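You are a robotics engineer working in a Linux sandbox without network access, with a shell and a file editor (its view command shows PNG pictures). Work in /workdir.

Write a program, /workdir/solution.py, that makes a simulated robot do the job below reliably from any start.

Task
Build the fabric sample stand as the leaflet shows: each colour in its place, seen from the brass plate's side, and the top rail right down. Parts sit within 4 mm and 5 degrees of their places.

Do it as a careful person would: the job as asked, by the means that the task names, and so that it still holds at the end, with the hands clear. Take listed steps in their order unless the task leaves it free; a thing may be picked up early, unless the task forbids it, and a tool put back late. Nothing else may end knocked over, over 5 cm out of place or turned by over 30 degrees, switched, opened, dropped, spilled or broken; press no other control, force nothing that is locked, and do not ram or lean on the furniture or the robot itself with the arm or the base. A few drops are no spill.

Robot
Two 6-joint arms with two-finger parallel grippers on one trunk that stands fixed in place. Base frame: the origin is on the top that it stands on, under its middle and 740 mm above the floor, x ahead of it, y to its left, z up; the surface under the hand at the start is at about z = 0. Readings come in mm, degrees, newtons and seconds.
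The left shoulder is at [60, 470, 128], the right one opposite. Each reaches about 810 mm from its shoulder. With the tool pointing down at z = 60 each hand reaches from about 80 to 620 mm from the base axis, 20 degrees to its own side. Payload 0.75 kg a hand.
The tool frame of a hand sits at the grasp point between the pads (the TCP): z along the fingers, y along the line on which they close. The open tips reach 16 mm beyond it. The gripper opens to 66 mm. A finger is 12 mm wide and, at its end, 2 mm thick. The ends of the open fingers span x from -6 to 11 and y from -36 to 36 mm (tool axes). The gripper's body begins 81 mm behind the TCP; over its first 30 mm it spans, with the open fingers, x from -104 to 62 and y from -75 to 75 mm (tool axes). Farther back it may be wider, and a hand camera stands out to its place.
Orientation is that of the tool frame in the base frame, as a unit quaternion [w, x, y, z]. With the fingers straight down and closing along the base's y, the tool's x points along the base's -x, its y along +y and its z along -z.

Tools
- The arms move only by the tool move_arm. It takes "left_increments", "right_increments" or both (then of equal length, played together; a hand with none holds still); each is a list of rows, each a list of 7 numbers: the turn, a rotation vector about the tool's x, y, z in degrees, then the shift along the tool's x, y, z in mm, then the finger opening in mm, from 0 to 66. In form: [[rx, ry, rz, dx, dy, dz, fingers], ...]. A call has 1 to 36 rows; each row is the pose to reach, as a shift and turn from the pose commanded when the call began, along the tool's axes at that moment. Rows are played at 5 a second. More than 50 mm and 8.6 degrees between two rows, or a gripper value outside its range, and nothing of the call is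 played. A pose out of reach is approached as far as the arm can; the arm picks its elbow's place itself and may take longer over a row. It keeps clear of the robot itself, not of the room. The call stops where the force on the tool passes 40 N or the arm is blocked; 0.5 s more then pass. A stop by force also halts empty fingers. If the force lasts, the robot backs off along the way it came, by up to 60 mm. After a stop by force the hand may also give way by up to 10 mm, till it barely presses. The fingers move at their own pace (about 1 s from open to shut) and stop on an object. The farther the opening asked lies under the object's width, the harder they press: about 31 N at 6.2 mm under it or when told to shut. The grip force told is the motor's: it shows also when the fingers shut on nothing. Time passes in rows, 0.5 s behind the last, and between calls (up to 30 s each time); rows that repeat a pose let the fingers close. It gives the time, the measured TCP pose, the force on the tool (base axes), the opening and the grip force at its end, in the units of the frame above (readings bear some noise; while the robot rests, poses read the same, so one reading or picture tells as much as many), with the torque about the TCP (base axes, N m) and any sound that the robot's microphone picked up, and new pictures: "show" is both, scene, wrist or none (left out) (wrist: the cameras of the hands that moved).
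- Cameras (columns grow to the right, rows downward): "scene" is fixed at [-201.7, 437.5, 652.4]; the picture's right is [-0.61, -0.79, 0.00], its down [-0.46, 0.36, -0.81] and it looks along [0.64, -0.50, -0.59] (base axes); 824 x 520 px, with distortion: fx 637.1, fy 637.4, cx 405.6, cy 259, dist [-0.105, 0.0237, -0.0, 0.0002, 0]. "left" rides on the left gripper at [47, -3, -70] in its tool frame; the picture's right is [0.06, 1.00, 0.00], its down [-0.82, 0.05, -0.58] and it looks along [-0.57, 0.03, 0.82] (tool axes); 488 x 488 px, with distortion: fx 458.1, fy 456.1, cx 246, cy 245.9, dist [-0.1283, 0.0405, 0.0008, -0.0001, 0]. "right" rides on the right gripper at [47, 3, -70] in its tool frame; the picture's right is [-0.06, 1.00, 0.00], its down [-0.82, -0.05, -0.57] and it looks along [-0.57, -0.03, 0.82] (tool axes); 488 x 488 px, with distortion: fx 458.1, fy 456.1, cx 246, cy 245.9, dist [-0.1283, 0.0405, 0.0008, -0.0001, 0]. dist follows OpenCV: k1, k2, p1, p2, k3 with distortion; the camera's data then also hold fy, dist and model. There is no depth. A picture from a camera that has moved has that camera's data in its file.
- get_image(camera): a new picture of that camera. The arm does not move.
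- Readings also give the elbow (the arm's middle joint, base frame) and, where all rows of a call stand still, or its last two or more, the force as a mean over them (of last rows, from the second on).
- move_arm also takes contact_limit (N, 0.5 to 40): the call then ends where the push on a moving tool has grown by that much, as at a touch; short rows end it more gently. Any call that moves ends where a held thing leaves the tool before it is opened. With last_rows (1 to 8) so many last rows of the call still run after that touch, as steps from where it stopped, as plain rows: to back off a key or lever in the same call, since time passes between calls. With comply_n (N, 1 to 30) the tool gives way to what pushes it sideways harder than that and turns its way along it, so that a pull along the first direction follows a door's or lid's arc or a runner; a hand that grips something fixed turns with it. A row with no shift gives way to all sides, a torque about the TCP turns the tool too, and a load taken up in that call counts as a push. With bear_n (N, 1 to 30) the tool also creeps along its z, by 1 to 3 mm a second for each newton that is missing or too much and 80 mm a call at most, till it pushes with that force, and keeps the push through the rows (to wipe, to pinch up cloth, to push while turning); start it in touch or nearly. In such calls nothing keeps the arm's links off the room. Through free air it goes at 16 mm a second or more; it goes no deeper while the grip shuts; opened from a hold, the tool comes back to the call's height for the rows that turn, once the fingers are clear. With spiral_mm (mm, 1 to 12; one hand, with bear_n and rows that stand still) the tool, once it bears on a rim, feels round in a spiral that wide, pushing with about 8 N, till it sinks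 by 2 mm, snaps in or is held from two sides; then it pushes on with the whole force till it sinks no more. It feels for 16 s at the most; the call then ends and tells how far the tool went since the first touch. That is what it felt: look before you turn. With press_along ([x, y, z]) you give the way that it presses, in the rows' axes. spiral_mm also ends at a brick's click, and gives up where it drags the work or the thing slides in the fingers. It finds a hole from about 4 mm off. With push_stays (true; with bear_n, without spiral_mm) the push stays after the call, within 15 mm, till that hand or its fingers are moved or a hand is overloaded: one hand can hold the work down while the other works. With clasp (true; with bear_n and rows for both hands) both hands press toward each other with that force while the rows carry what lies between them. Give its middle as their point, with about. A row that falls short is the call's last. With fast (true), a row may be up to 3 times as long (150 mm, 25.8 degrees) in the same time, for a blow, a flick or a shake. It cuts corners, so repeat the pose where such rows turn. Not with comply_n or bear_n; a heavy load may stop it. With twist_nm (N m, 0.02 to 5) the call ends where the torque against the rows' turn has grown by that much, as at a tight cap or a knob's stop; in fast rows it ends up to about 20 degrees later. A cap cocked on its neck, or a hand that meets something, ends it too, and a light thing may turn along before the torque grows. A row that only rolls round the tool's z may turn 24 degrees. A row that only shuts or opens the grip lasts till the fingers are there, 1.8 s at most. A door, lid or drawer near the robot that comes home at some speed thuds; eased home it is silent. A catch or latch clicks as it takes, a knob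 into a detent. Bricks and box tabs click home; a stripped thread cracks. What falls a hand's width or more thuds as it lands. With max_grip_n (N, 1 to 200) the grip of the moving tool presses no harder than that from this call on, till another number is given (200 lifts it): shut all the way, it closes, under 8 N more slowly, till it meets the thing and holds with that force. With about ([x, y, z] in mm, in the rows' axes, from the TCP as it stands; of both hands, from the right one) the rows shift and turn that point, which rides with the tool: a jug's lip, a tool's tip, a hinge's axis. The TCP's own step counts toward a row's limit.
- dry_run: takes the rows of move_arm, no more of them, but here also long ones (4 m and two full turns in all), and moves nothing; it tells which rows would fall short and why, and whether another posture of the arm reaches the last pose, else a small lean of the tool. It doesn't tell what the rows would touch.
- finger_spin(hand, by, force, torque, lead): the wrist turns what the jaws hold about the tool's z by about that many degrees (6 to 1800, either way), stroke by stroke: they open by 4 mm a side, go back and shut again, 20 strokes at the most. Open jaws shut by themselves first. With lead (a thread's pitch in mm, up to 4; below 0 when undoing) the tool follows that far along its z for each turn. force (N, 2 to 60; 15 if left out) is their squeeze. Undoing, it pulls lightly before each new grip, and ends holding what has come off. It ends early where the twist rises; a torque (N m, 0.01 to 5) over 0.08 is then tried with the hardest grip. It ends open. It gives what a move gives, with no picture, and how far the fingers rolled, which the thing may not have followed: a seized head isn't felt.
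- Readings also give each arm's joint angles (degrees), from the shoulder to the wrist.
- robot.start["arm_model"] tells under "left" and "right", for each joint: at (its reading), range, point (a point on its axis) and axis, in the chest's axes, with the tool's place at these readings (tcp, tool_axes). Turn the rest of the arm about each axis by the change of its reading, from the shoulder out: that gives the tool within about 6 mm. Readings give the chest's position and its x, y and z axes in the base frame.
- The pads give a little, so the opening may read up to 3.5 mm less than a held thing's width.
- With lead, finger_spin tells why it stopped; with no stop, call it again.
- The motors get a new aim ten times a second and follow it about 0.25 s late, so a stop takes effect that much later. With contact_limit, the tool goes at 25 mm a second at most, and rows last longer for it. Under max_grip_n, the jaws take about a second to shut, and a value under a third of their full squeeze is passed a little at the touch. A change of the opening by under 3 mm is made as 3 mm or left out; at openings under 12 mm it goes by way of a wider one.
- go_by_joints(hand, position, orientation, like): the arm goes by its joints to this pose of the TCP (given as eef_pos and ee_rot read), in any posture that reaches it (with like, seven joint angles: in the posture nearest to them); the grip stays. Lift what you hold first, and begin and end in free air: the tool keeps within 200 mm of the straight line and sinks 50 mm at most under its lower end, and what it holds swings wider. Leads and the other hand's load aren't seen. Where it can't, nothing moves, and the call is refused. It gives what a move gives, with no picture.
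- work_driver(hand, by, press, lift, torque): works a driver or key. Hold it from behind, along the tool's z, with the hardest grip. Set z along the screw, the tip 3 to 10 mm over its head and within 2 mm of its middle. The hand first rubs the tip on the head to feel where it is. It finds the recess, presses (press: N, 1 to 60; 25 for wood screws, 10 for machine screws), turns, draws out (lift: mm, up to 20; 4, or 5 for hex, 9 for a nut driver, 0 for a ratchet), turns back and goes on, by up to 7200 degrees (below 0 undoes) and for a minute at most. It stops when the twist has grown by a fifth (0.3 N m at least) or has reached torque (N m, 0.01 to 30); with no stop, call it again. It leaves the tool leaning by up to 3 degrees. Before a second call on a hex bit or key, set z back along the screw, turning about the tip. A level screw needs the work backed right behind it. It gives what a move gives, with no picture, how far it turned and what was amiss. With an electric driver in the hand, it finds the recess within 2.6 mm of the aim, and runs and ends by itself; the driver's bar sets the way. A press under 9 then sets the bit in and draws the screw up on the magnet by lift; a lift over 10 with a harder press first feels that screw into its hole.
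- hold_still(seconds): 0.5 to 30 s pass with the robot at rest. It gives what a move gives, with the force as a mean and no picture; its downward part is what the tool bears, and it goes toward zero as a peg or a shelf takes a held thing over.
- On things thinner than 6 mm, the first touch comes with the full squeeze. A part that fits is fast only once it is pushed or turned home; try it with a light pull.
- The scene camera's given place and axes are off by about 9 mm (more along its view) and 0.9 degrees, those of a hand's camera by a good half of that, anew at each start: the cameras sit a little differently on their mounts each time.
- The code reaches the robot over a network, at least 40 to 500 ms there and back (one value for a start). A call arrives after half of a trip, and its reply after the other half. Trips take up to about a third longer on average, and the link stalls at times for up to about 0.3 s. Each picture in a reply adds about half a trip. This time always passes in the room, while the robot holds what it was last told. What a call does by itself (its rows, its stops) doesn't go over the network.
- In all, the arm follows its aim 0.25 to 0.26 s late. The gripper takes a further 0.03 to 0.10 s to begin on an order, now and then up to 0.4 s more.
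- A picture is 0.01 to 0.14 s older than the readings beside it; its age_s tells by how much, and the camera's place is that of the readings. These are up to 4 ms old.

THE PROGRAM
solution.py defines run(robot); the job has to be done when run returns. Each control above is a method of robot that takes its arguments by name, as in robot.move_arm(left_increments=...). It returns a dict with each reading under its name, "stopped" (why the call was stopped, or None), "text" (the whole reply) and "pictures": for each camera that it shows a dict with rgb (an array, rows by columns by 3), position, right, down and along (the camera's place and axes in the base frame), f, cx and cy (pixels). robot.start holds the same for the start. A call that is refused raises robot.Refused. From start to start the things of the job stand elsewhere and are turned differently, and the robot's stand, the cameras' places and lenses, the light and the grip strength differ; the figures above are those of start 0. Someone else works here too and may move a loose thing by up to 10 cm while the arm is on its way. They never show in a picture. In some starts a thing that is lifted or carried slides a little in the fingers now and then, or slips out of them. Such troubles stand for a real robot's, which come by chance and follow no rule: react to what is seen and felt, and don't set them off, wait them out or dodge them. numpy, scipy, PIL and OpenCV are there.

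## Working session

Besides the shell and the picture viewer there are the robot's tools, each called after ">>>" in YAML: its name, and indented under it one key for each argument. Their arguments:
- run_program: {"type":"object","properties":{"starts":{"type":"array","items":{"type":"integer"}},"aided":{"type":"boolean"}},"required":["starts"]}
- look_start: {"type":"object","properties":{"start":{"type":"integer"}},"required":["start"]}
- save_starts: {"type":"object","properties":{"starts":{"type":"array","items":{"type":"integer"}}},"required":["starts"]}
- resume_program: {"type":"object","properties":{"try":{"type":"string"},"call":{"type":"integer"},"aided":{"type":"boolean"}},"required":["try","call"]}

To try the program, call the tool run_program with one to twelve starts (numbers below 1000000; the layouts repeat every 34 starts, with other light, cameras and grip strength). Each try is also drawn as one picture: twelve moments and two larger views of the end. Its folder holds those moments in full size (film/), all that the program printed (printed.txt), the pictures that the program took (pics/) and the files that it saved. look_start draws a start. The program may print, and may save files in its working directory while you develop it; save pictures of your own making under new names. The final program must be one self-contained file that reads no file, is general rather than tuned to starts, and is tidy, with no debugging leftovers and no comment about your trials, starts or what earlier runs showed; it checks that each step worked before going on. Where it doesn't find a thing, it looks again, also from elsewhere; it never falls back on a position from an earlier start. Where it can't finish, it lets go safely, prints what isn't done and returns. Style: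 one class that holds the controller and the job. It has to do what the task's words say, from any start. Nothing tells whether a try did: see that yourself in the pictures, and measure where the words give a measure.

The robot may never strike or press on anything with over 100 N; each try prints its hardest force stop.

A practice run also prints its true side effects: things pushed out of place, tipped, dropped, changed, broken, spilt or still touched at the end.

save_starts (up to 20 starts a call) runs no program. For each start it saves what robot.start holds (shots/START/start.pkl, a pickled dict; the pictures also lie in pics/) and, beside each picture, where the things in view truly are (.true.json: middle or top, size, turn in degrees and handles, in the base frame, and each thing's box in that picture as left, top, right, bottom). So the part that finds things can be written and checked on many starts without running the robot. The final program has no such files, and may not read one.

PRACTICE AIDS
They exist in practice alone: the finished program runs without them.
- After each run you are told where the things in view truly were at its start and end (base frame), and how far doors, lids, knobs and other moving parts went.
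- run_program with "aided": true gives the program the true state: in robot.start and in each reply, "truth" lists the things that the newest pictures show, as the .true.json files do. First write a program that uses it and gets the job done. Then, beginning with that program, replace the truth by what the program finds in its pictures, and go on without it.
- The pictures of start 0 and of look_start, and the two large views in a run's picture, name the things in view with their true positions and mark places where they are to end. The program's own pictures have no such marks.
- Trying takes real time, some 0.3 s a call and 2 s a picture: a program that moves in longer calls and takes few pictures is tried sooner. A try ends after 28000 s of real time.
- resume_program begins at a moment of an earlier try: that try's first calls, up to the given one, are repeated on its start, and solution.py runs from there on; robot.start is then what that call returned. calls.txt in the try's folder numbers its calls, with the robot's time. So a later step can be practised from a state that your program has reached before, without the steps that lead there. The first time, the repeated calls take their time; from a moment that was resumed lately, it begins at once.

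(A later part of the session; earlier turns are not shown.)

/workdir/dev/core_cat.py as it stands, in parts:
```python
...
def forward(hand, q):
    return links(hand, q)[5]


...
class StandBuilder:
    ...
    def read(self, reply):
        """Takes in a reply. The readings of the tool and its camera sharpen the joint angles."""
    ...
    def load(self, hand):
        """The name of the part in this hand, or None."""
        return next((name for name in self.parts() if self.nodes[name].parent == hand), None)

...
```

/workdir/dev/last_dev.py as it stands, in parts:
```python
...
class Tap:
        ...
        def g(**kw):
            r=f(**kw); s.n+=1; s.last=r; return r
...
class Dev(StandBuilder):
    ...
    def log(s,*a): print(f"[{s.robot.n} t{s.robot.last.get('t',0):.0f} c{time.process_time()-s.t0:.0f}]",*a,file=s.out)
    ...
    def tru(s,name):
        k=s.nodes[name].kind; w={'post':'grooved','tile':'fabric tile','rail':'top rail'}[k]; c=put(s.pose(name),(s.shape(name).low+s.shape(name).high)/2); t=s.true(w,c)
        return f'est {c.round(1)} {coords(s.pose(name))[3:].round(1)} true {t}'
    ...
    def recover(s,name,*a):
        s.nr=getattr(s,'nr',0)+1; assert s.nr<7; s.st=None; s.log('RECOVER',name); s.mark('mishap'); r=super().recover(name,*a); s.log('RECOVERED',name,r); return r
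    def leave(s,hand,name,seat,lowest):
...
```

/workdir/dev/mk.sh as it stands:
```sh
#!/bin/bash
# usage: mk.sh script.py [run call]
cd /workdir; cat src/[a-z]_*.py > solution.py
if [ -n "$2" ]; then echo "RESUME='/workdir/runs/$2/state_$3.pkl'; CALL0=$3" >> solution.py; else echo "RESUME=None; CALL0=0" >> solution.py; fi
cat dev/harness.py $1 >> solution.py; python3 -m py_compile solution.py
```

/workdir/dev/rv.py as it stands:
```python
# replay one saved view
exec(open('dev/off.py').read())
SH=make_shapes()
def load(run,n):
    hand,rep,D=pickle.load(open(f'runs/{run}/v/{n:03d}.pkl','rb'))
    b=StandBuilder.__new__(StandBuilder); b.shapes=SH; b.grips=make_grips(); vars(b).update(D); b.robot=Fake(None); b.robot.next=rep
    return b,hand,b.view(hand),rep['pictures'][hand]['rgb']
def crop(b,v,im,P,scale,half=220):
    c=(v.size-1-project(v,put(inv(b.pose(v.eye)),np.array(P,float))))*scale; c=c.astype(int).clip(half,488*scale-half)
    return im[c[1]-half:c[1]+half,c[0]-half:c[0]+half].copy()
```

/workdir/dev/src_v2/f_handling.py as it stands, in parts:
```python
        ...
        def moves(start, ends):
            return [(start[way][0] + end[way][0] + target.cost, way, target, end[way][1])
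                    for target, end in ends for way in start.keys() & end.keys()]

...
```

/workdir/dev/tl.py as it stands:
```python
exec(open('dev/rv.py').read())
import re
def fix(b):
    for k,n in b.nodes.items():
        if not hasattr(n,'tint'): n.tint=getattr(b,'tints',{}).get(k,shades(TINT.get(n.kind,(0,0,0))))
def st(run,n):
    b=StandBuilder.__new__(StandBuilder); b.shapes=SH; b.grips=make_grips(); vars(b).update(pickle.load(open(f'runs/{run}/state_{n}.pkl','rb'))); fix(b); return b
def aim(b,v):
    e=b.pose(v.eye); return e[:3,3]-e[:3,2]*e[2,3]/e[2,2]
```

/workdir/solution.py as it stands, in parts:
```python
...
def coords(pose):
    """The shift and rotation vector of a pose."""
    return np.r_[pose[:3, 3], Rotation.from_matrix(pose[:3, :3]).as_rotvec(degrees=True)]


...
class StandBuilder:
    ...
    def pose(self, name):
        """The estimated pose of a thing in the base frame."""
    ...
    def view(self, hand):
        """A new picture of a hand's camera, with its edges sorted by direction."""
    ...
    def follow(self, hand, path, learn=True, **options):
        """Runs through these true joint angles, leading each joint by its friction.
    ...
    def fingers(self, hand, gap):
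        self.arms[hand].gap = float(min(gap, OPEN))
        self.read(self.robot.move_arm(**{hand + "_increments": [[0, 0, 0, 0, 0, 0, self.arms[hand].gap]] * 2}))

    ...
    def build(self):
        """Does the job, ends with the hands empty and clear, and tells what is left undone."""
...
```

```bash
cd /workdir && cat > dev/t65.py <<'E'
exec(open('dev/tl.py').read())
import glob
for f in sorted(glob.glob('runs/03[7-9]_*/moves.pkl')):
    M=pickle.load(open(f,'rb')); seen={}
    for i,(h,q0,qg,q1,l,w,n) in enumerate(M):
        if qg[2]<45:
            p=forward(h,qg)[:3,3]; k=(h,int(round(p[0]/60)),int(round(p[1]/60))); seen[k]=min(seen.get(k,(99,)),(round(qg[2]),tuple(p.round().tolist())))
    F=[norm(np.array(m.split(','),float)) for m in re.findall(r'slid.*\[(-?[\d.]+, -?[\d.]+, -?[\d.]+)\]',open(f[:-9]+'out.txt').read())]
    print(f[5:17],int(f[14:17])%34,round(max(F)),[(k[0][0],*v) for k,v in seen.items()])
E
python3 dev/t65.py
```

```text
037_start103 1 28 [('l', 44, (216.0, -24.0, 208.0)), ('l', 36, (549.0, 211.0, 184.0)), ('l', 39, (540.0, 184.0, 179.0)), ('l', 45, (416.0, 251.0, 332.0)), ('r', 45, (274.0, 147.0, 97.0))]
037_start136 0 29 [('r', 37, (281.0, 198.0, 105.0))]
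037_start138 2 35 [('l', 44, (348.0, 95.0, 228.0)), ('l', 42, (335.0, -185.0, 182.0)), ('l', 36, (336.0, -75.0, 232.0))]
037_start140 4 26 [('l', 44, (268.0, 49.0, 304.0)), ('l', 44, (218.0, -17.0, 201.0)), ('l', 44, (410.0, 249.0, 338.0)), ('l', 42, (532.0, 119.0, 177.0))]
037_start142 6 29 [('l', 44, (343.0, 95.0, 234.0))]
037_start144 8 30 [('l', 43, (331.0, -192.0, 186.0))]
037_start145 9 32 [('l', 44, (353.0, 87.0, 217.0)), ('r', 42, (239.0, 187.0, 98.0))]
037_start147 11 28 [('l', 44, (350.0, 74.0, 215.0)), ('l', 42, (340.0, -192.0, 150.0))]
037_start149 13 33 [('l', 37, (333.0, -33.0, 232.0)), ('l', 37, (555.0, 341.0, 187.0)), ('l', 45, (545.0, 317.0, 178.0)), ('r', 44, (332.0, 102.0, 232.0)), ('l', 45, (333.0, -101.0, 231.0))]
037_start150 14 31 [('l', 44, (357.0, 94.0, 225.0)), ('l', 44, (186.0, -21.0, 300.0))]
037_start152 16 33 [('l', 35, (293.0, -101.0, 231.0))]
037_start153 17 30 [('l', 45, (348.0, 88.0, 227.0)), ('r', 35, (190.0, 222.0, 96.0))]
038_start155 19 31 [('l', 40, (338.0, -190.0, 173.0))]
038_start157 21 28 [('r', 44, (329.0, 105.0, 231.0))]
038_start159 23 29 [('l', 44, (340.0, 95.0, 223.0))]
038_start160 24 33 [('r', 38, (286.0, 99.0, 231.0))]
038_start161 25 29 [('l', 44, (342.0, -187.0, 186.0)), ('l', 44, (209.0, -107.0, 281.0)), ('r', 36, (199.0, 226.0, 102.0)), ('l', 44, (232.0, -82.0, 297.0))]
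038_start162 26 34 [('l', 38, (288.0, -98.0, 231.0))]
038_start163 27 31 [('l', 43, (335.0, -189.0, 188.0))]
038_start164 28 32 [('l', 44, (345.0, 88.0, 222.0))]
038_start168 32 33 [('l', 39, (285.0, -99.0, 230.0))]
038_start169 33 29 []
038_start171 1 27 [('l', 36, (549.0, 212.0, 183.0)), ('l', 37, (540.0, 181.0, 183.0)), ('r', 45, (276.0, 148.0, 96.0)), ('l', 44, (227.0, -33.0, 281.0))]
038_start174 4 26 [('l', 44, (329.0, 39.0, 221.0)), ('l', 44, (411.0, 245.0, 337.0)), ('l', 41, (532.0, 118.0, 179.0))]
039_start155 19 26 [('l', 42, (337.0, -190.0, 187.0))]
039_start157 21 31 [('r', 44, (330.0, 103.0, 232.0)), ('r', 44, (329.0, 106.0, 227.0))]
039_start160 24 33 [('r', 38, (287.0, 99.0, 233.0))]
039_start174 4 26 [('l', 44, (263.0, 52.0, 307.0)), ('l', 44, (411.0, 245.0, 336.0)), ('l', 43, (532.0, 118.0, 176.0)), ('l', 44, (199.0, -125.0, 258.0))]
039_start201 31 32 [('l', 40, (341.0, -188.0, 179.0))]
039_start202 32 34 [('l', 38, (285.0, -100.0, 231.0))]
039_start203 33 30 [('l', 44, (341.0, 85.0, 227.0)), ('l', 43, (339.0, -184.0, 186.0))]
039_start205 1 28 [('l', 44, (330.0, 43.0, 224.0)), ('l', 36, (549.0, 210.0, 183.0)), ('l', 39, (539.0, 180.0, 181.0)), ('r', 44, (274.0, 150.0, 97.0))]
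039_start206 2 33 [('l', 44, (344.0, 88.0, 229.0)), ('l', 37, (335.0, -74.0, 232.0))]
039_start207 3 38 [('r', 33, (293.0, 101.0, 231.0))]
039_start208 4 27 [('l', 44, (218.0, -13.0, 220.0)), ('l', 44, (411.0, 249.0, 339.0)), ('l', 42, (533.0, 119.0, 175.0))]
039_start209 5 33 [('l', 44, (342.0, 78.0, 223.0)), ('l', 30, (337.0, -187.0, 165.0))]
```

```bash
cd /workdir && grep -n -B12 -A4 "go_by" runs/044_start315/calls.txt | tail -42; ls runs/044_start315/pics | tail -62 | grep png | tr '\n' ' '
```

```text
1:1 1.0 s go_by_joints
2-2 8.9 s move_arm
3-3 11.1 s move_arm
4:4 12.0 s go_by_joints
5-5 16.1 s move_arm
6-6 21.1 s move_arm
7-7 22.0 s move_arm
8-8 27.1 s move_arm
--
544-544 1425.1 s move_arm
545-545 1428.4 s move_arm
546-546 1429.3 s move_arm
547-547 1436.3 s move_arm
548-548 1437.2 s move_arm
549-549 1439.1 s move_arm
550-550 1441.0 s move_arm
551-551 1442.3 s move_arm
552-552 1444.5 s move_arm
553-553 1446.0 s move_arm
554-554 1447.3 s move_arm
555-555 1450.6 s move_arm
556:556 1451.6 s go_by_joints
557-557 1454.3 s move_arm
558-558 1456.4 s move_arm
559:559 1457.4 s go_by_joints
560-560 1464.9 s move_arm
561-561 1471.1 s move_arm
562-562 1472.6 s move_arm
563-563 1474.2 s move_arm
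551_left.png 555_left.png 557_left.png 567_right.png 574_right.png 577_right.png 585_left.png 586_right.png 591_left.png 593_left.png 595_left.png 601_left.png 605_left.png 607_right.png 624_right.png 626_right.png 630_right.png 632_right.png 635_left.png 637_left.png 640_left.png 642_left.png 645_right.png 647_right.png 650_right.png 658_left.png 659_right.png 661_left.png 663_left.png 670_left.png 678_left.png 
```

```bash
cd /workdir && cat dev/s7.py; cat dev/s10.py; cat dev/sum.py; ls runs | grep -v "^04[34]" | tail -80 | tr '\n' ' '
```

```text
def script(b):
    rng=np.random.default_rng(int(abs(b.robot.start['left_eef_pos'][0])*10+b.robot.start['pictures']['left']['f']*100))
    todo={f'post {rng.integers(5)}',f'left tile {rng.integers(4)}',f'right tile {rng.integers(4)}'}
    if rng.random()<0.5: todo.add('rail')
    b.log('DROPS',todo); follow=Dev.follow
    def dropping(s,hand,path,**k):
        name=s.load(hand)
        if name in todo and not s.arms[hand].gap and len(path)>6 and norm(np.ptp(path,axis=0))>15:
            todo.discard(name); f=rng.uniform(0.05,0.8); follow(s,hand,path[:max(1,int(len(path)*f))]); s.log('DROP',name,round(f,2),coords(s.pose(name)).round())
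            s.robot.move_arm(**{hand+'_increments':[[0,0,0,0,0,0,40.0 if name!='rail' else 60.]]*3}); s.fingers(hand,0)
        return follow(s,hand,path,**k)
    Dev.follow=dropping
    b.build()
def script(b):
    rng=np.random.default_rng(0); out=[]
    b.forget('base','base'); b.park('left'); b.park('right'); hand='right'
    for start in (shift(230,-380,200)@down(-60,0),shift(230,-380,200)@down(60,0),shift(230,-380,200)@down(150,0)):
        b.travel(hand,inverse(hand,start)); a=b.arms[hand]; n=0
        while n<450:
            r,h=rng.uniform(90,250),np.radians(rng.uniform(-10,110))
            p=shift(60+r*np.cos(h),-470+r*np.sin(h),rng.uniform(20,140) if rng.random()<.7 else rng.uniform(140,300))@down(rng.uniform(0,360),abs(rng.normal(0,25)))@turn(2,0 if rng.random()<.6 else rng.uniform(-180,180))
            q=inverse(hand,p)
            if q is None or abs(q[5]-a.q[5])>75 or abs(q[3])>70: continue
            c=coords(inv(a.aim)@p); n+=1
            try: t=b.robot.dry_run(right_increments=[[*c[3:].tolist(),*c[:3].tolist(),26.]])['text']
            except b.robot.Refused as e: t='REF '+str(e)
            out.append((q,p,t))
            if n<4: b.log(q,t)
    pickle.dump(out,open('probe.pkl','wb'))
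import re,sys,glob
for f in sorted(glob.glob(f'runs/{sys.argv[1]}_*/out.txt')):
    L=open(f).read().split('\n'); print('==',f.split('/')[1],L[-2][:40]); out=[]
    for l in L:
        if ' PLAN ' in l and 'NO PLAN' not in l: plan=l; n=0; w=0; prev=None
        if re.search('STOP|RECOVERED|NO |Traceback|Error|(TAKE|LEAVE|INSTALL|CONFIRM|SEARCH).* False|DROP|EXAMINED|SEARCH .*(tile|post) [0-9]',l): print('   ',l[:170])
        if 'watch False' in l: w+=1
        m=re.search(r'slid \[([^\]]*)\]',l)
        if m and prev and 'trim' in prev: n+=1
        if 'LEAVE' in l:
            g=re.search(r'PLAN (.*) (left|right) lean (\d+)',plan); out.append(f"{g[1].replace('left ','L').replace('right ','R').replace('tile ','').replace('post ','p')}{g[2][0]}{g[3]}:{n}"+(f'w{w}' if w else ''))
        if 'fit' not in l and 'watch' not in l: prev=l
    print('   ',' '.join(out))
022_start18 023_start18 024_start20 024_start23 024_start24 024_start25 024_start27 024_start28 025_start28 026_start28 027_start27 027_start28 027_start29 027_start30 027_start31 027_start33 028_start28 029_start30 030_start30 031_start30 031_start35 031_start44 031_start46 032_start46 033_start18 034_start18 035_start36 035_start37 035_start63 036_start103 036_start105 036_start107 036_start109 036_start112 036_start114 036_start117 036_start120 036_start124 036_start131 036_start132 036_start133 037_start103 037_start136 037_start138 037_start140 037_start142 037_start144 037_start145 037_start147 037_start149 037_start150 037_start152 037_start153 038_start155 038_start157 038_start159 038_start160 038_start161 038_start162 038_start163 038_start164 038_start168 038_start169 038_start171 038_start174 039_start155 039_start157 039_start160 039_start174 039_start201 039_start202 039_start203 039_start205 039_start206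 039_start207 039_start208 039_start209 040_start209 041_start209 042_start209 
```

```bash
cd /workdir && cat > dev/s12.py <<'E'
def script(b):
    rng=np.random.default_rng(int(abs(b.robot.start['left_eef_pos'][0])*10+b.robot.start['pictures']['left']['f']*100))
    todo={f'post {k}' for k in rng.choice(5,2,replace=False)}|{f'left tile {rng.integers(4)}',f'right tile {rng.integers(4)}'}
    b.log('DROPS',todo); follow=Dev.follow
    def dropping(s,hand,path,**k):
        name=s.load(hand)
        if name in todo and not s.arms[hand].gap and len(path)>6:
            todo.discard(name); f=rng.uniform(0.5,1.1); z=s.pose(name)[2,3]; n=int(len(path)*f); follow(s,hand,path[:n]); s.log('DROP',name,round(s.pose(name)[2,3]-z),coords(s.pose(name)).round())
            a=s.arms[hand]; g=a.grip; a.gap=g.width+5.; a.grip=None; s.fingers(hand,a.gap); follow(s,hand,path[-1:]); a.grip=g; s.view(hand); s.log('DROPPED',s.tru(name)); s.fingers(hand,0); return True
        return follow(s,hand,path,**k)
    Dev.follow=dropping
    b.build()
E
dev/mk.sh dev/s12.py; sed -i 's/assert s.nr<7/assert s.nr<10/' solution.py
```

```text
(no output)
```

>>> run_program:
  starts: [222,223,224,225,226,227,228,229,230,231]
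  aided: true

```text
start 222: the program ran to its end; ended at 2129 s after 807 calls; force stops 0; side effects: none; picture: runs/045_start222/film.png
truly, at the start (base frame, mm): grooved post middle [471.0, 331.0, 81.0], turned -89.0 degrees; grooved post middle [472.0, 283.0, 81.0], turned -89.0 degrees; grooved post middle [474.0, 235.0, 81.0], turned -89.0 degrees; grooved post middle [475.0, 187.0, 81.0], turned -89.0 degrees; grooved post middle [476.0, 139.0, 81.0], turned -89.0 degrees; fabric tile middle [275.0, -366.0, 34.0], turned -83.0 degrees; fabric tile middle [260.0, 210.0, 34.0], turned -78.0 degrees; fabric tile middle [166.0, 190.0, 34.0], turned -78.0 degrees; fabric tile middle [371.0, -355.0, 34.0], turned -83.0 degrees; fabric tile middle [307.0, 219.0, 34.0], turned -78.0 degrees; fabric tile middle [323.0, -360.0, 34.0], turned -83.0 degrees; fabric tile middle [228.0, -371.0, 34.0], turned -83.0 degrees; fabric tile middle [213.0, 200.0, 34.0], turned -78.0 degrees; top rail middle [462.0, -193.0, 10.0], turned -79.0 degrees; model vase middle [313.0, 522.0, 19.0], turned -90.0 degrees; tile holder middle [299.0, -363.0, 10.0], turned -83.0 degrees
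truly, at the end (base frame, mm): grooved post middle [335.0, -186.0, 85.0], turned -90.0 degrees; grooved post middle [335.0, -118.0, 85.0], turned -90.0 degrees; grooved post middle [335.0, -50.0, 85.0], turned -90.0 degrees; grooved post middle [335.0, 18.0, 85.0], turned -90.0 degrees; grooved post middle [335.0, 86.0, 85.0], turned -90.0 degrees; fabric tile middle [335.0, 52.0, 62.0], turned -90.0 degrees; fabric tile middle [335.0, -16.0, 62.0], turned -91.0 degrees; fabric tile middle [335.0, -83.0, 62.0], turned -90.0 degrees; fabric tile middle [335.0, -152.0, 62.0], turned -90.0 degrees; fabric tile middle [335.0, 52.0, 119.0], turned -90.0 degrees; fabric tile middle [335.0, -16.0, 119.0], turned -91.0 degrees; fabric tile middle [335.0, -83.0, 119.0], turned -90.0 degrees; fabric tile middle [335.0, -151.0, 119.0], turned -89.0 degrees; top rail middle [335.0, -49.0, 159.0], turned -90.0 degrees; tile holder middle [300.0, -363.0, 10.0], turned -83.0 degrees; model vase middle [313.0, 522.0, 19.0], turned -90.0 degrees
the post slipped out of the fingers
the post slipped out of the fingers
the tile slipped out of the fingers
the tile slipped out of the fingers
The stand is built.

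start 223: the program ran to its end; ended at 2396 s after 767 calls; force stops 0; side effects: none; picture: runs/045_start223/film.png
truly, at the start (base frame, mm): grooved post middle [531.0, 317.0, 81.0], turned -106.0 degrees; grooved post middle [518.0, 271.0, 81.0], turned -106.0 degrees; grooved post middle [505.0, 224.0, 81.0], turned -106.0 degrees; grooved post middle [492.0, 178.0, 81.0], turned -106.0 degrees; grooved post middle [479.0, 132.0, 81.0], turned -106.0 degrees; fabric tile middle [286.0, -319.0, 34.0], turned -100.0 degrees; fabric tile middle [282.0, 231.0, 34.0], turned -113.0 degrees; fabric tile middle [194.0, 269.0, 34.0], turned -113.0 degrees; fabric tile middle [381.0, -335.0, 34.0], turned -100.0 degrees; fabric tile middle [326.0, 212.0, 34.0], turned -113.0 degrees; fabric tile middle [333.0, -327.0, 34.0], turned -100.0 degrees; fabric tile middle [239.0, -311.0, 34.0], turned -100.0 degrees; fabric tile middle [238.0, 250.0, 34.0], turned -113.0 degrees; top rail middle [458.0, -359.0, 10.0], turned 89.0 degrees; tile holder middle [310.0, -323.0, 10.0], turned -100.0 degrees; tile holder middle [260.0, 240.0, 10.0], turned -113.0 degrees
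truly, at the end (base frame, mm): grooved post middle [335.0, -186.0, 85.0], turned -90.0 degrees; grooved post middle [335.0, -118.0, 85.0], turned -90.0 degrees; grooved post middle [335.0, -50.0, 85.0], turned -90.0 degrees; grooved post middle [335.0, 18.0, 85.0], turned -90.0 degrees; grooved post middle [335.0, 86.0, 85.0], turned -90.0 degrees; fabric tile middle [335.0, 53.0, 62.0], turned -90.0 degrees; fabric tile middle [336.0, -15.0, 62.0], turned -90.0 degrees; fabric tile middle [335.0, -84.0, 62.0], turned -90.0 degrees; fabric tile middle [335.0, -151.0, 62.0], turned -90.0 degrees; fabric tile middle [335.0, 53.0, 119.0], turned -90.0 degrees; fabric tile middle [335.0, -15.0, 119.0], turned -90.0 degrees; fabric tile middle [336.0, -83.0, 119.0], turned -90.0 degrees; fabric tile middle [335.0, -151.0, 119.0], turned -90.0 degrees; top rail middle [336.0, -48.0, 159.0], turned 90.0 degrees; tile holder middle [309.0, -323.0, 10.0], turned -100.0 degrees; model vase middle [313.0, 522.0, 19.0], turned -90.0 degrees
the post slipped out of the fingers
the post slipped out of the fingers
the tile slipped out of the fingers
the tile slipped out of the fingers
The stand is built.

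start 224: the program ran to its end; ended at 2254 s after 795 calls; force stops 0; side effects: none; picture: runs/045_start224/film.png
truly, at the start (base frame, mm): grooved post middle [478.0, 319.0, 81.0], turned -71.0 degrees; grooved post middle [494.0, 273.0, 81.0], turned -71.0 degrees; grooved post middle [510.0, 228.0, 81.0], turned -71.0 degrees; grooved post middle [526.0, 183.0, 81.0], turned -71.0 degrees; grooved post middle [542.0, 137.0, 81.0], turned -71.0 degrees; fabric tile middle [261.0, -349.0, 34.0], turned -114.0 degrees; fabric tile middle [234.0, 250.0, 34.0], turned -78.0 degrees; fabric tile middle [140.0, 231.0, 34.0], turned -78.0 degrees; fabric tile middle [349.0, -388.0, 34.0], turned -114.0 degrees; fabric tile middle [281.0, 260.0, 34.0], turned -78.0 degrees; fabric tile middle [305.0, -368.0, 34.0], turned -114.0 degrees; fabric tile middle [218.0, -329.0, 34.0], turned -114.0 degrees; fabric tile middle [187.0, 241.0, 34.0], turned -78.0 degrees; top rail middle [460.0, -281.0, 10.0], turned -91.0 degrees; tile holder middle [283.0, -358.0, 10.0], turned -114.0 degrees; model vase middle [313.0, 522.0, 19.0], turned -90.0 degrees
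truly, at the end (base frame, mm): grooved post middle [335.0, -186.0, 85.0], turned -90.0 degrees; grooved post middle [335.0, -117.0, 85.0], turned -90.0 degrees; grooved post middle [335.0, -49.0, 85.0], turned -90.0 degrees; grooved post middle [335.0, 18.0, 85.0], turned -90.0 degrees; grooved post middle [335.0, 86.0, 85.0], turned -90.0 degrees; fabric tile middle [335.0, 52.0, 62.0], turned -90.0 degrees; fabric tile middle [336.0, -16.0, 62.0], turned -90.0 degrees; fabric tile middle [335.0, -83.0, 62.0], turned -90.0 degrees; fabric tile middle [335.0, -152.0, 62.0], turned -90.0 degrees; fabric tile middle [335.0, 52.0, 119.0], turned -90.0 degrees; fabric tile middle [336.0, -15.0, 119.0], turned -90.0 degrees; fabric tile middle [335.0, -83.0, 119.0], turned -90.0 degrees; fabric tile middle [335.0, -150.0, 119.0], turned -90.0 degrees; top rail middle [336.0, -49.0, 159.0], turned -90.0 degrees; tile holder middle [280.0, -357.0, 10.0], turned -115.0 degrees; tile holder middle [209.0, 245.0, 10.0], turned -78.0 degrees
the post slipped out of the fingers
the post slipped out of the fingers
the tile slipped out of the fingers
the tile slipped out of the fingers
The stand is built.

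start 225: the program ran to its end; ended at 3148 s after 1505 calls; force stops 0; side effects: none; picture: runs/045_start225/film.png
truly, at the start (base frame, mm): grooved post middle [529.0, 385.0, 81.0], turned -107.0 degrees; grooved post middle [515.0, 339.0, 81.0], turned -107.0 degrees; grooved post middle [501.0, 293.0, 81.0], turned -107.0 degrees; grooved post middle [487.0, 247.0, 81.0], turned -107.0 degrees; grooved post middle [473.0, 202.0, 81.0], turned -107.0 degrees; fabric tile middle [292.0, -255.0, 34.0], turned -88.0 degrees; fabric tile middle [316.0, 249.0, 34.0], turned -96.0 degrees; fabric tile middle [221.0, 260.0, 34.0], turned -96.0 degrees; fabric tile middle [388.0, -252.0, 34.0], turned -88.0 degrees; fabric tile middle [364.0, 244.0, 34.0], turned -96.0 degrees; fabric tile middle [340.0, -254.0, 34.0], turned -88.0 degrees; fabric tile middle [244.0, -256.0, 34.0], turned -88.0 degrees; fabric tile middle [268.0, 255.0, 34.0], turned -96.0 degrees; top rail middle [474.0, -152.0, 10.0], turned -87.0 degrees; tile holder middle [316.0, -254.0, 10.0], turned -88.0 degrees; tile holder middle [292.0, 252.0, 10.0], turned -96.0 degrees
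truly, at the end (base frame, mm): grooved post middle [335.0, -136.0, 85.0], turned -90.0 degrees; grooved post middle [335.0, -68.0, 85.0], turned -90.0 degrees; grooved post middle [335.0, 0.0, 85.0], turned -90.0 degrees; grooved post middle [335.0, 68.0, 85.0], turned -90.0 degrees; grooved post middle [335.0, 136.0, 85.0], turned -90.0 degrees; fabric tile middle [335.0, 101.0, 62.0], turned -90.0 degrees; fabric tile middle [335.0, 34.0, 62.0], turned 90.0 degrees; fabric tile middle [335.0, -34.0, 62.0], turned -90.0 degrees; fabric tile middle [336.0, -102.0, 62.0], turned -90.0 degrees; fabric tile middle [335.0, 102.0, 119.0], turned -90.0 degrees; fabric tile middle [335.0, 34.0, 119.0], turned -90.0 degrees; fabric tile middle [334.0, -34.0, 119.0], turned -90.0 degrees; fabric tile middle [335.0, -101.0, 119.0], turned -90.0 degrees; top rail middle [335.0, 1.0, 159.0], turned -90.0 degrees; tile holder middle [289.0, 252.0, 10.0], turned -96.0 degrees; tile holder middle [318.0, -254.0, 10.0], turned -89.0 degrees
the post slipped out of the fingers
the post slipped out of the fingers
the tile slipped out of the fingers
the tile slipped out of the fingers
The stand is built.

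start 226: the program ran to its end; ended at 2153 s after 803 calls; force stops 0; side effects: none; picture: runs/045_start226/film.png
truly, at the start (base frame, mm): grooved post middle [515.0, 341.0, 81.0], turned -92.0 degrees; grooved post middle [513.0, 294.0, 81.0], turned -92.0 degrees; grooved post middle [511.0, 246.0, 81.0], turned -92.0 degrees; grooved post middle [509.0, 198.0, 81.0], turned -92.0 degrees; grooved post middle [507.0, 150.0, 81.0], turned -92.0 degrees; fabric tile middle [180.0, -293.0, 34.0], turned -86.0 degrees; fabric tile middle [231.0, 239.0, 34.0], turned -63.0 degrees; fabric tile middle [145.0, 195.0, 34.0], turned -63.0 degrees; fabric tile middle [276.0, -286.0, 34.0], turned -86.0 degrees; fabric tile middle [273.0, 261.0, 34.0], turned -63.0 degrees; fabric tile middle [228.0, -289.0, 34.0], turned -86.0 degrees; fabric tile middle [132.0, -297.0, 34.0], turned -86.0 degrees; fabric tile middle [188.0, 217.0, 34.0], turned -63.0 degrees; top rail middle [449.0, -245.0, 10.0], turned -97.0 degrees; sample stand base middle [335.0, -50.0, 17.0], turned -90.0 degrees; model vase middle [313.0, 522.0, 19.0], turned -90.0 degrees
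truly, at the end (base frame, mm): grooved post middle [335.0, -185.0, 85.0], turned -90.0 degrees; grooved post middle [335.0, -118.0, 85.0], turned -90.0 degrees; grooved post middle [335.0, -50.0, 85.0], turned -90.0 degrees; grooved post middle [335.0, 18.0, 85.0], turned -90.0 degrees; grooved post middle [335.0, 86.0, 85.0], turned -90.0 degrees; fabric tile middle [335.0, 52.0, 62.0], turned -90.0 degrees; fabric tile middle [335.0, -16.0, 62.0], turned -90.0 degrees; fabric tile middle [335.0, -84.0, 62.0], turned -90.0 degrees; fabric tile middle [335.0, -151.0, 62.0], turned -90.0 degrees; fabric tile middle [335.0, 52.0, 119.0], turned -90.0 degrees; fabric tile middle [335.0, -15.0, 119.0], turned -89.0 degrees; fabric tile middle [336.0, -84.0, 119.0], turned -90.0 degrees; fabric tile middle [335.0, -151.0, 119.0], turned -90.0 degrees; top rail middle [336.0, -48.0, 159.0], turned -90.0 degrees; tile holder middle [204.0, -292.0, 10.0], turned -85.0 degrees; model vase middle [313.0, 522.0, 19.0], turned -90.0 degrees
the post slipped out of the fingers
the post slipped out of the fingers
the tile slipped out of the fingers
the tile slipped out of the fingers
The stand is built.

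start 227: the program ran to its end; ended at 1258 s after 461 calls; force stops 0; side effects: none; picture: runs/045_start227/film.png
truly, at the start (base frame, mm): grooved post middle [503.0, 318.0, 81.0], turned -77.0 degrees; grooved post middle [514.0, 271.0, 81.0], turned -77.0 degrees; grooved post middle [525.0, 224.0, 81.0], turned -77.0 degrees; grooved post middle [535.0, 177.0, 81.0], turned -77.0 degrees; grooved post middle [546.0, 131.0, 81.0], turned -77.0 degrees; fabric tile middle [253.0, -353.0, 34.0], turned -100.0 degrees; fabric tile middle [372.0, 208.0, 34.0], turned -84.0 degrees; fabric tile middle [276.0, 197.0, 34.0], turned -84.0 degrees; fabric tile middle [348.0, -370.0, 34.0], turned -100.0 degrees; fabric tile middle [419.0, 213.0, 34.0], turned -84.0 degrees; fabric tile middle [300.0, -362.0, 34.0], turned -100.0 degrees; fabric tile middle [206.0, -344.0, 34.0], turned -100.0 degrees; fabric tile middle [324.0, 203.0, 34.0], turned -84.0 degrees; top rail middle [439.0, -301.0, 10.0], turned 94.0 degrees; tile holder middle [277.0, -357.0, 10.0], turned -100.0 degrees; tile holder middle [348.0, 205.0, 10.0], turned -84.0 degrees
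truly, at the end (base frame, mm): grooved post middle [335.0, -186.0, 85.0], turned -90.0 degrees; grooved post middle [335.0, -118.0, 85.0], turned -91.0 degrees; grooved post middle [335.0, -50.0, 85.0], turned -90.0 degrees; grooved post middle [335.0, 18.0, 85.0], turned -90.0 degrees; grooved post middle [335.0, 86.0, 85.0], turned -90.0 degrees; fabric tile middle [252.0, -353.0, 34.0], turned -100.0 degrees; fabric tile middle [372.0, 208.0, 34.0], turned -84.0 degrees; fabric tile middle [276.0, 197.0, 34.0], turned -84.0 degrees; fabric tile middle [346.0, -370.0, 34.0], turned -100.0 degrees; fabric tile middle [419.0, 213.0, 34.0], turned -84.0 degrees; fabric tile middle [299.0, -361.0, 34.0], turned -100.0 degrees; fabric tile middle [205.0, -344.0, 34.0], turned -100.0 degrees; fabric tile middle [324.0, 203.0, 34.0], turned -84.0 degrees; top rail middle [439.0, -301.0, 10.0], turned 94.0 degrees; tile holder middle [275.0, -357.0, 10.0], turned -100.0 degrees; model vase middle [313.0, 522.0, 19.0], turned -90.0 degrees
the post slipped out of the fingers
the post slipped out of the fingers
the tile slipped out of the fingers
Not fitted: the yellow tile, the teal tile, the red tile, the black tile, the blue tile, the white tile, the green tile, the pink tile, the rail

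start 228: the program ran to its end; ended at 2185 s after 773 calls; force stops 0; side effects: none; picture: runs/045_start228/film.png
truly, at the start (base frame, mm): grooved post middle [453.0, 373.0, 81.0], turned -74.0 degrees; grooved post middle [466.0, 327.0, 81.0], turned -74.0 degrees; grooved post middle [479.0, 281.0, 81.0], turned -74.0 degrees; grooved post middle [493.0, 235.0, 81.0], turned -74.0 degrees; grooved post middle [506.0, 189.0, 81.0], turned -74.0 degrees; fabric tile middle [243.0, -290.0, 34.0], turned -118.0 degrees; fabric tile middle [277.0, 236.0, 34.0], turned -88.0 degrees; fabric tile middle [181.0, 232.0, 34.0], turned -88.0 degrees; fabric tile middle [327.0, -335.0, 34.0], turned -118.0 degrees; fabric tile middle [325.0, 238.0, 34.0], turned -88.0 degrees; fabric tile middle [285.0, -313.0, 34.0], turned -118.0 degrees; fabric tile middle [201.0, -267.0, 34.0], turned -118.0 degrees; fabric tile middle [229.0, 234.0, 34.0], turned -88.0 degrees; top rail middle [422.0, -154.0, 10.0], turned 93.0 degrees; tile holder middle [264.0, -301.0, 10.0], turned -118.0 degrees; model drawer middle [340.0, 563.0, 10.0], turned -90.0 degrees
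truly, at the end (base frame, mm): grooved post middle [285.0, -136.0, 85.0], turned -90.0 degrees; grooved post middle [285.0, -68.0, 85.0], turned -91.0 degrees; grooved post middle [285.0, 0.0, 85.0], turned -90.0 degrees; grooved post middle [285.0, 68.0, 85.0], turned -90.0 degrees; grooved post middle [285.0, 136.0, 85.0], turned -90.0 degrees; fabric tile middle [285.0, 103.0, 62.0], turned -89.0 degrees; fabric tile middle [285.0, 35.0, 62.0], turned -90.0 degrees; fabric tile middle [285.0, -34.0, 62.0], turned -90.0 degrees; fabric tile middle [285.0, -102.0, 62.0], turned -90.0 degrees; fabric tile middle [285.0, 103.0, 119.0], turned -90.0 degrees; fabric tile middle [285.0, 35.0, 119.0], turned -90.0 degrees; fabric tile middle [285.0, -33.0, 119.0], turned -91.0 degrees; fabric tile middle [285.0, -102.0, 119.0], turned -89.0 degrees; top rail middle [285.0, 0.0, 159.0], turned 90.0 degrees; tile holder middle [262.0, -300.0, 10.0], turned -119.0 degrees; tile holder middle [252.0, 234.0, 10.0], turned -88.0 degrees
the post slipped out of the fingers
the post slipped out of the fingers
the tile slipped out of the fingers
the tile slipped out of the fingers
The stand is built.

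start 229: the program ran to its end; ended at 2074 s after 795 calls; force stops 0; side effects: none; picture: runs/045_start229/film.png
truly, at the start (base frame, mm): grooved post middle [482.0, 330.0, 81.0], turned -92.0 degrees; grooved post middle [480.0, 282.0, 81.0], turned -92.0 degrees; grooved post middle [478.0, 234.0, 81.0], turned -92.0 degrees; grooved post middle [477.0, 186.0, 81.0], turned -92.0 degrees; grooved post middle [475.0, 138.0, 81.0], turned -92.0 degrees; fabric tile middle [325.0, -349.0, 34.0], turned -85.0 degrees; fabric tile middle [245.0, 217.0, 34.0], turned -105.0 degrees; fabric tile middle [152.0, 241.0, 34.0], turned -105.0 degrees; fabric tile middle [420.0, -340.0, 34.0], turned -85.0 degrees; fabric tile middle [291.0, 204.0, 34.0], turned -105.0 degrees; fabric tile middle [373.0, -344.0, 34.0], turned -85.0 degrees; fabric tile middle [277.0, -353.0, 34.0], turned -85.0 degrees; fabric tile middle [198.0, 229.0, 34.0], turned -105.0 degrees; top rail middle [481.0, -221.0, 10.0], turned -90.0 degrees; tile holder middle [349.0, -347.0, 10.0], turned -85.0 degrees; model vase middle [313.0, 522.0, 19.0], turned -90.0 degrees
truly, at the end (base frame, mm): grooved post middle [335.0, -186.0, 85.0], turned -90.0 degrees; grooved post middle [335.0, -118.0, 85.0], turned -90.0 degrees; grooved post middle [335.0, -50.0, 85.0], turned -90.0 degrees; grooved post middle [335.0, 18.0, 85.0], turned -89.0 degrees; grooved post middle [335.0, 86.0, 85.0], turned -90.0 degrees; fabric tile middle [335.0, 53.0, 62.0], turned -90.0 degrees; fabric tile middle [335.0, -16.0, 62.0], turned -90.0 degrees; fabric tile middle [335.0, -84.0, 62.0], turned -90.0 degrees; fabric tile middle [335.0, -152.0, 62.0], turned -90.0 degrees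; fabric tile middle [335.0, 52.0, 119.0], turned -90.0 degrees; fabric tile middle [335.0, -16.0, 119.0], turned -90.0 degrees; fabric tile middle [336.0, -84.0, 119.0], turned -90.0 degrees; fabric tile middle [336.0, -152.0, 119.0], turned -90.0 degrees; top rail middle [335.0, -49.0, 159.0], turned -90.0 degrees; tile holder middle [353.0, -346.0, 10.0], turned -85.0 degrees; model vase middle [313.0, 522.0, 19.0], turned -90.0 degrees
the post slipped out of the fingers
the post slipped out of the fingers
the tile slipped out of the fingers
the tile slipped out of the fingers
The stand is built.

start 230: the program ran to its end; ended at 1824 s after 595 calls; force stops 0; side effects: none; picture: runs/045_start230/film.png
truly, at the start (base frame, mm): grooved post middle [479.0, 360.0, 81.0], turned -92.0 degrees; grooved post middle [477.0, 312.0, 81.0], turned -92.0 degrees; grooved post middle [475.0, 264.0, 81.0], turned -92.0 degrees; grooved post middle [473.0, 216.0, 81.0], turned -92.0 degrees; grooved post middle [471.0, 168.0, 81.0], turned -92.0 degrees; fabric tile middle [132.0, -272.0, 34.0], turned -65.0 degrees; fabric tile middle [181.0, 279.0, 34.0], turned -88.0 degrees; fabric tile middle [85.0, 275.0, 34.0], turned -88.0 degrees; fabric tile middle [219.0, -232.0, 34.0], turned -65.0 degrees; fabric tile middle [175.0, -252.0, 34.0], turned -65.0 degrees; fabric tile middle [88.0, -293.0, 34.0], turned -65.0 degrees; fabric tile middle [133.0, 277.0, 34.0], turned -88.0 degrees; top rail middle [406.0, -115.0, 10.0], turned -96.0 degrees; tile holder middle [157.0, 278.0, 10.0], turned -88.0 degrees; model vase middle [263.0, 572.0, 19.0], turned -90.0 degrees; tile holder middle [153.0, -262.0, 10.0], turned -65.0 degrees
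truly, at the end (base frame, mm): grooved post middle [285.0, -136.0, 85.0], turned -91.0 degrees; grooved post middle [285.0, -68.0, 85.0], turned -90.0 degrees; grooved post middle [285.0, 0.0, 85.0], turned -90.0 degrees; grooved post middle [285.0, 68.0, 85.0], turned -90.0 degrees; grooved post middle [285.0, 136.0, 85.0], turned -90.0 degrees; fabric tile middle [285.0, 102.0, 62.0], turned -91.0 degrees; fabric tile middle [285.0, 101.0, 119.0], turned -90.0 degrees; fabric tile middle [177.0, -252.0, 34.0], turned -65.0 degrees; fabric tile middle [89.0, -293.0, 34.0], turned -65.0 degrees; fabric tile middle [133.0, 277.0, 34.0], turned -88.0 degrees; top rail middle [406.0, -115.0, 10.0], turned -96.0 degrees; tile holder middle [154.0, -262.0, 10.0], turned -65.0 degrees
the post slipped out of the fingers
the post slipped out of the fingers
the tile slipped out of the fingers
Not fitted: the white tile, the green tile, the pink tile, the rail

start 231: the program ran to its end; ended at 1405 s after 463 calls; force stops 0; side effects: none; picture: runs/045_start231/film.png
truly, at the start (base frame, mm): grooved post middle [513.0, 359.0, 81.0], turned -101.0 degrees; grooved post middle [504.0, 312.0, 81.0], turned -101.0 degrees; grooved post middle [495.0, 265.0, 81.0], turned -101.0 degrees; grooved post middle [486.0, 217.0, 81.0], turned -101.0 degrees; grooved post middle [477.0, 170.0, 81.0], turned -101.0 degrees; fabric tile middle [220.0, -348.0, 34.0], turned -105.0 degrees; fabric tile middle [352.0, 205.0, 34.0], turned -95.0 degrees; fabric tile middle [257.0, 215.0, 34.0], turned -95.0 degrees; fabric tile middle [313.0, -372.0, 34.0], turned -105.0 degrees; fabric tile middle [400.0, 201.0, 34.0], turned -95.0 degrees; fabric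 tile middle [267.0, -360.0, 34.0], turned -105.0 degrees; fabric tile middle [174.0, -335.0, 34.0], turned -105.0 degrees; fabric tile middle [304.0, 210.0, 34.0], turned -95.0 degrees; top rail middle [460.0, -236.0, 10.0], turned -92.0 degrees; sample stand base middle [335.0, -50.0, 17.0], turned -90.0 degrees; tile holder middle [328.0, 208.0, 10.0], turned -95.0 degrees
truly, at the end (base frame, mm): grooved post middle [335.0, -186.0, 85.0], turned -90.0 degrees; grooved post middle [335.0, -118.0, 85.0], turned -90.0 degrees; grooved post middle [335.0, -50.0, 85.0], turned -90.0 degrees; grooved post middle [335.0, 18.0, 85.0], turned -90.0 degrees; grooved post middle [335.0, 86.0, 85.0], turned -90.0 degrees; fabric tile middle [223.0, -348.0, 35.0], turned -105.0 degrees; fabric tile middle [352.0, 205.0, 34.0], turned -95.0 degrees; fabric tile middle [257.0, 215.0, 34.0], turned -95.0 degrees; fabric tile middle [313.0, -372.0, 34.0], turned -105.0 degrees; fabric tile middle [400.0, 201.0, 34.0], turned -95.0 degrees; fabric tile middle [267.0, -360.0, 34.0], turned -105.0 degrees; fabric tile middle [174.0, -335.0, 34.0], turned -105.0 degrees; fabric tile middle [304.0, 210.0, 34.0], turned -95.0 degrees; top rail middle [460.0, -236.0, 10.0], turned -92.0 degrees; tile holder middle [244.0, -354.0, 10.0], turned -105.0 degrees; model vase middle [313.0, 522.0, 19.0], turned -90.0 degrees
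the post slipped out of the fingers
the post slipped out of the fingers
the tile slipped out of the fingers
Not fitted: the yellow tile, the teal tile, the red tile, the black tile, the blue tile, the white tile, the green tile, the pink tile, the rail
```

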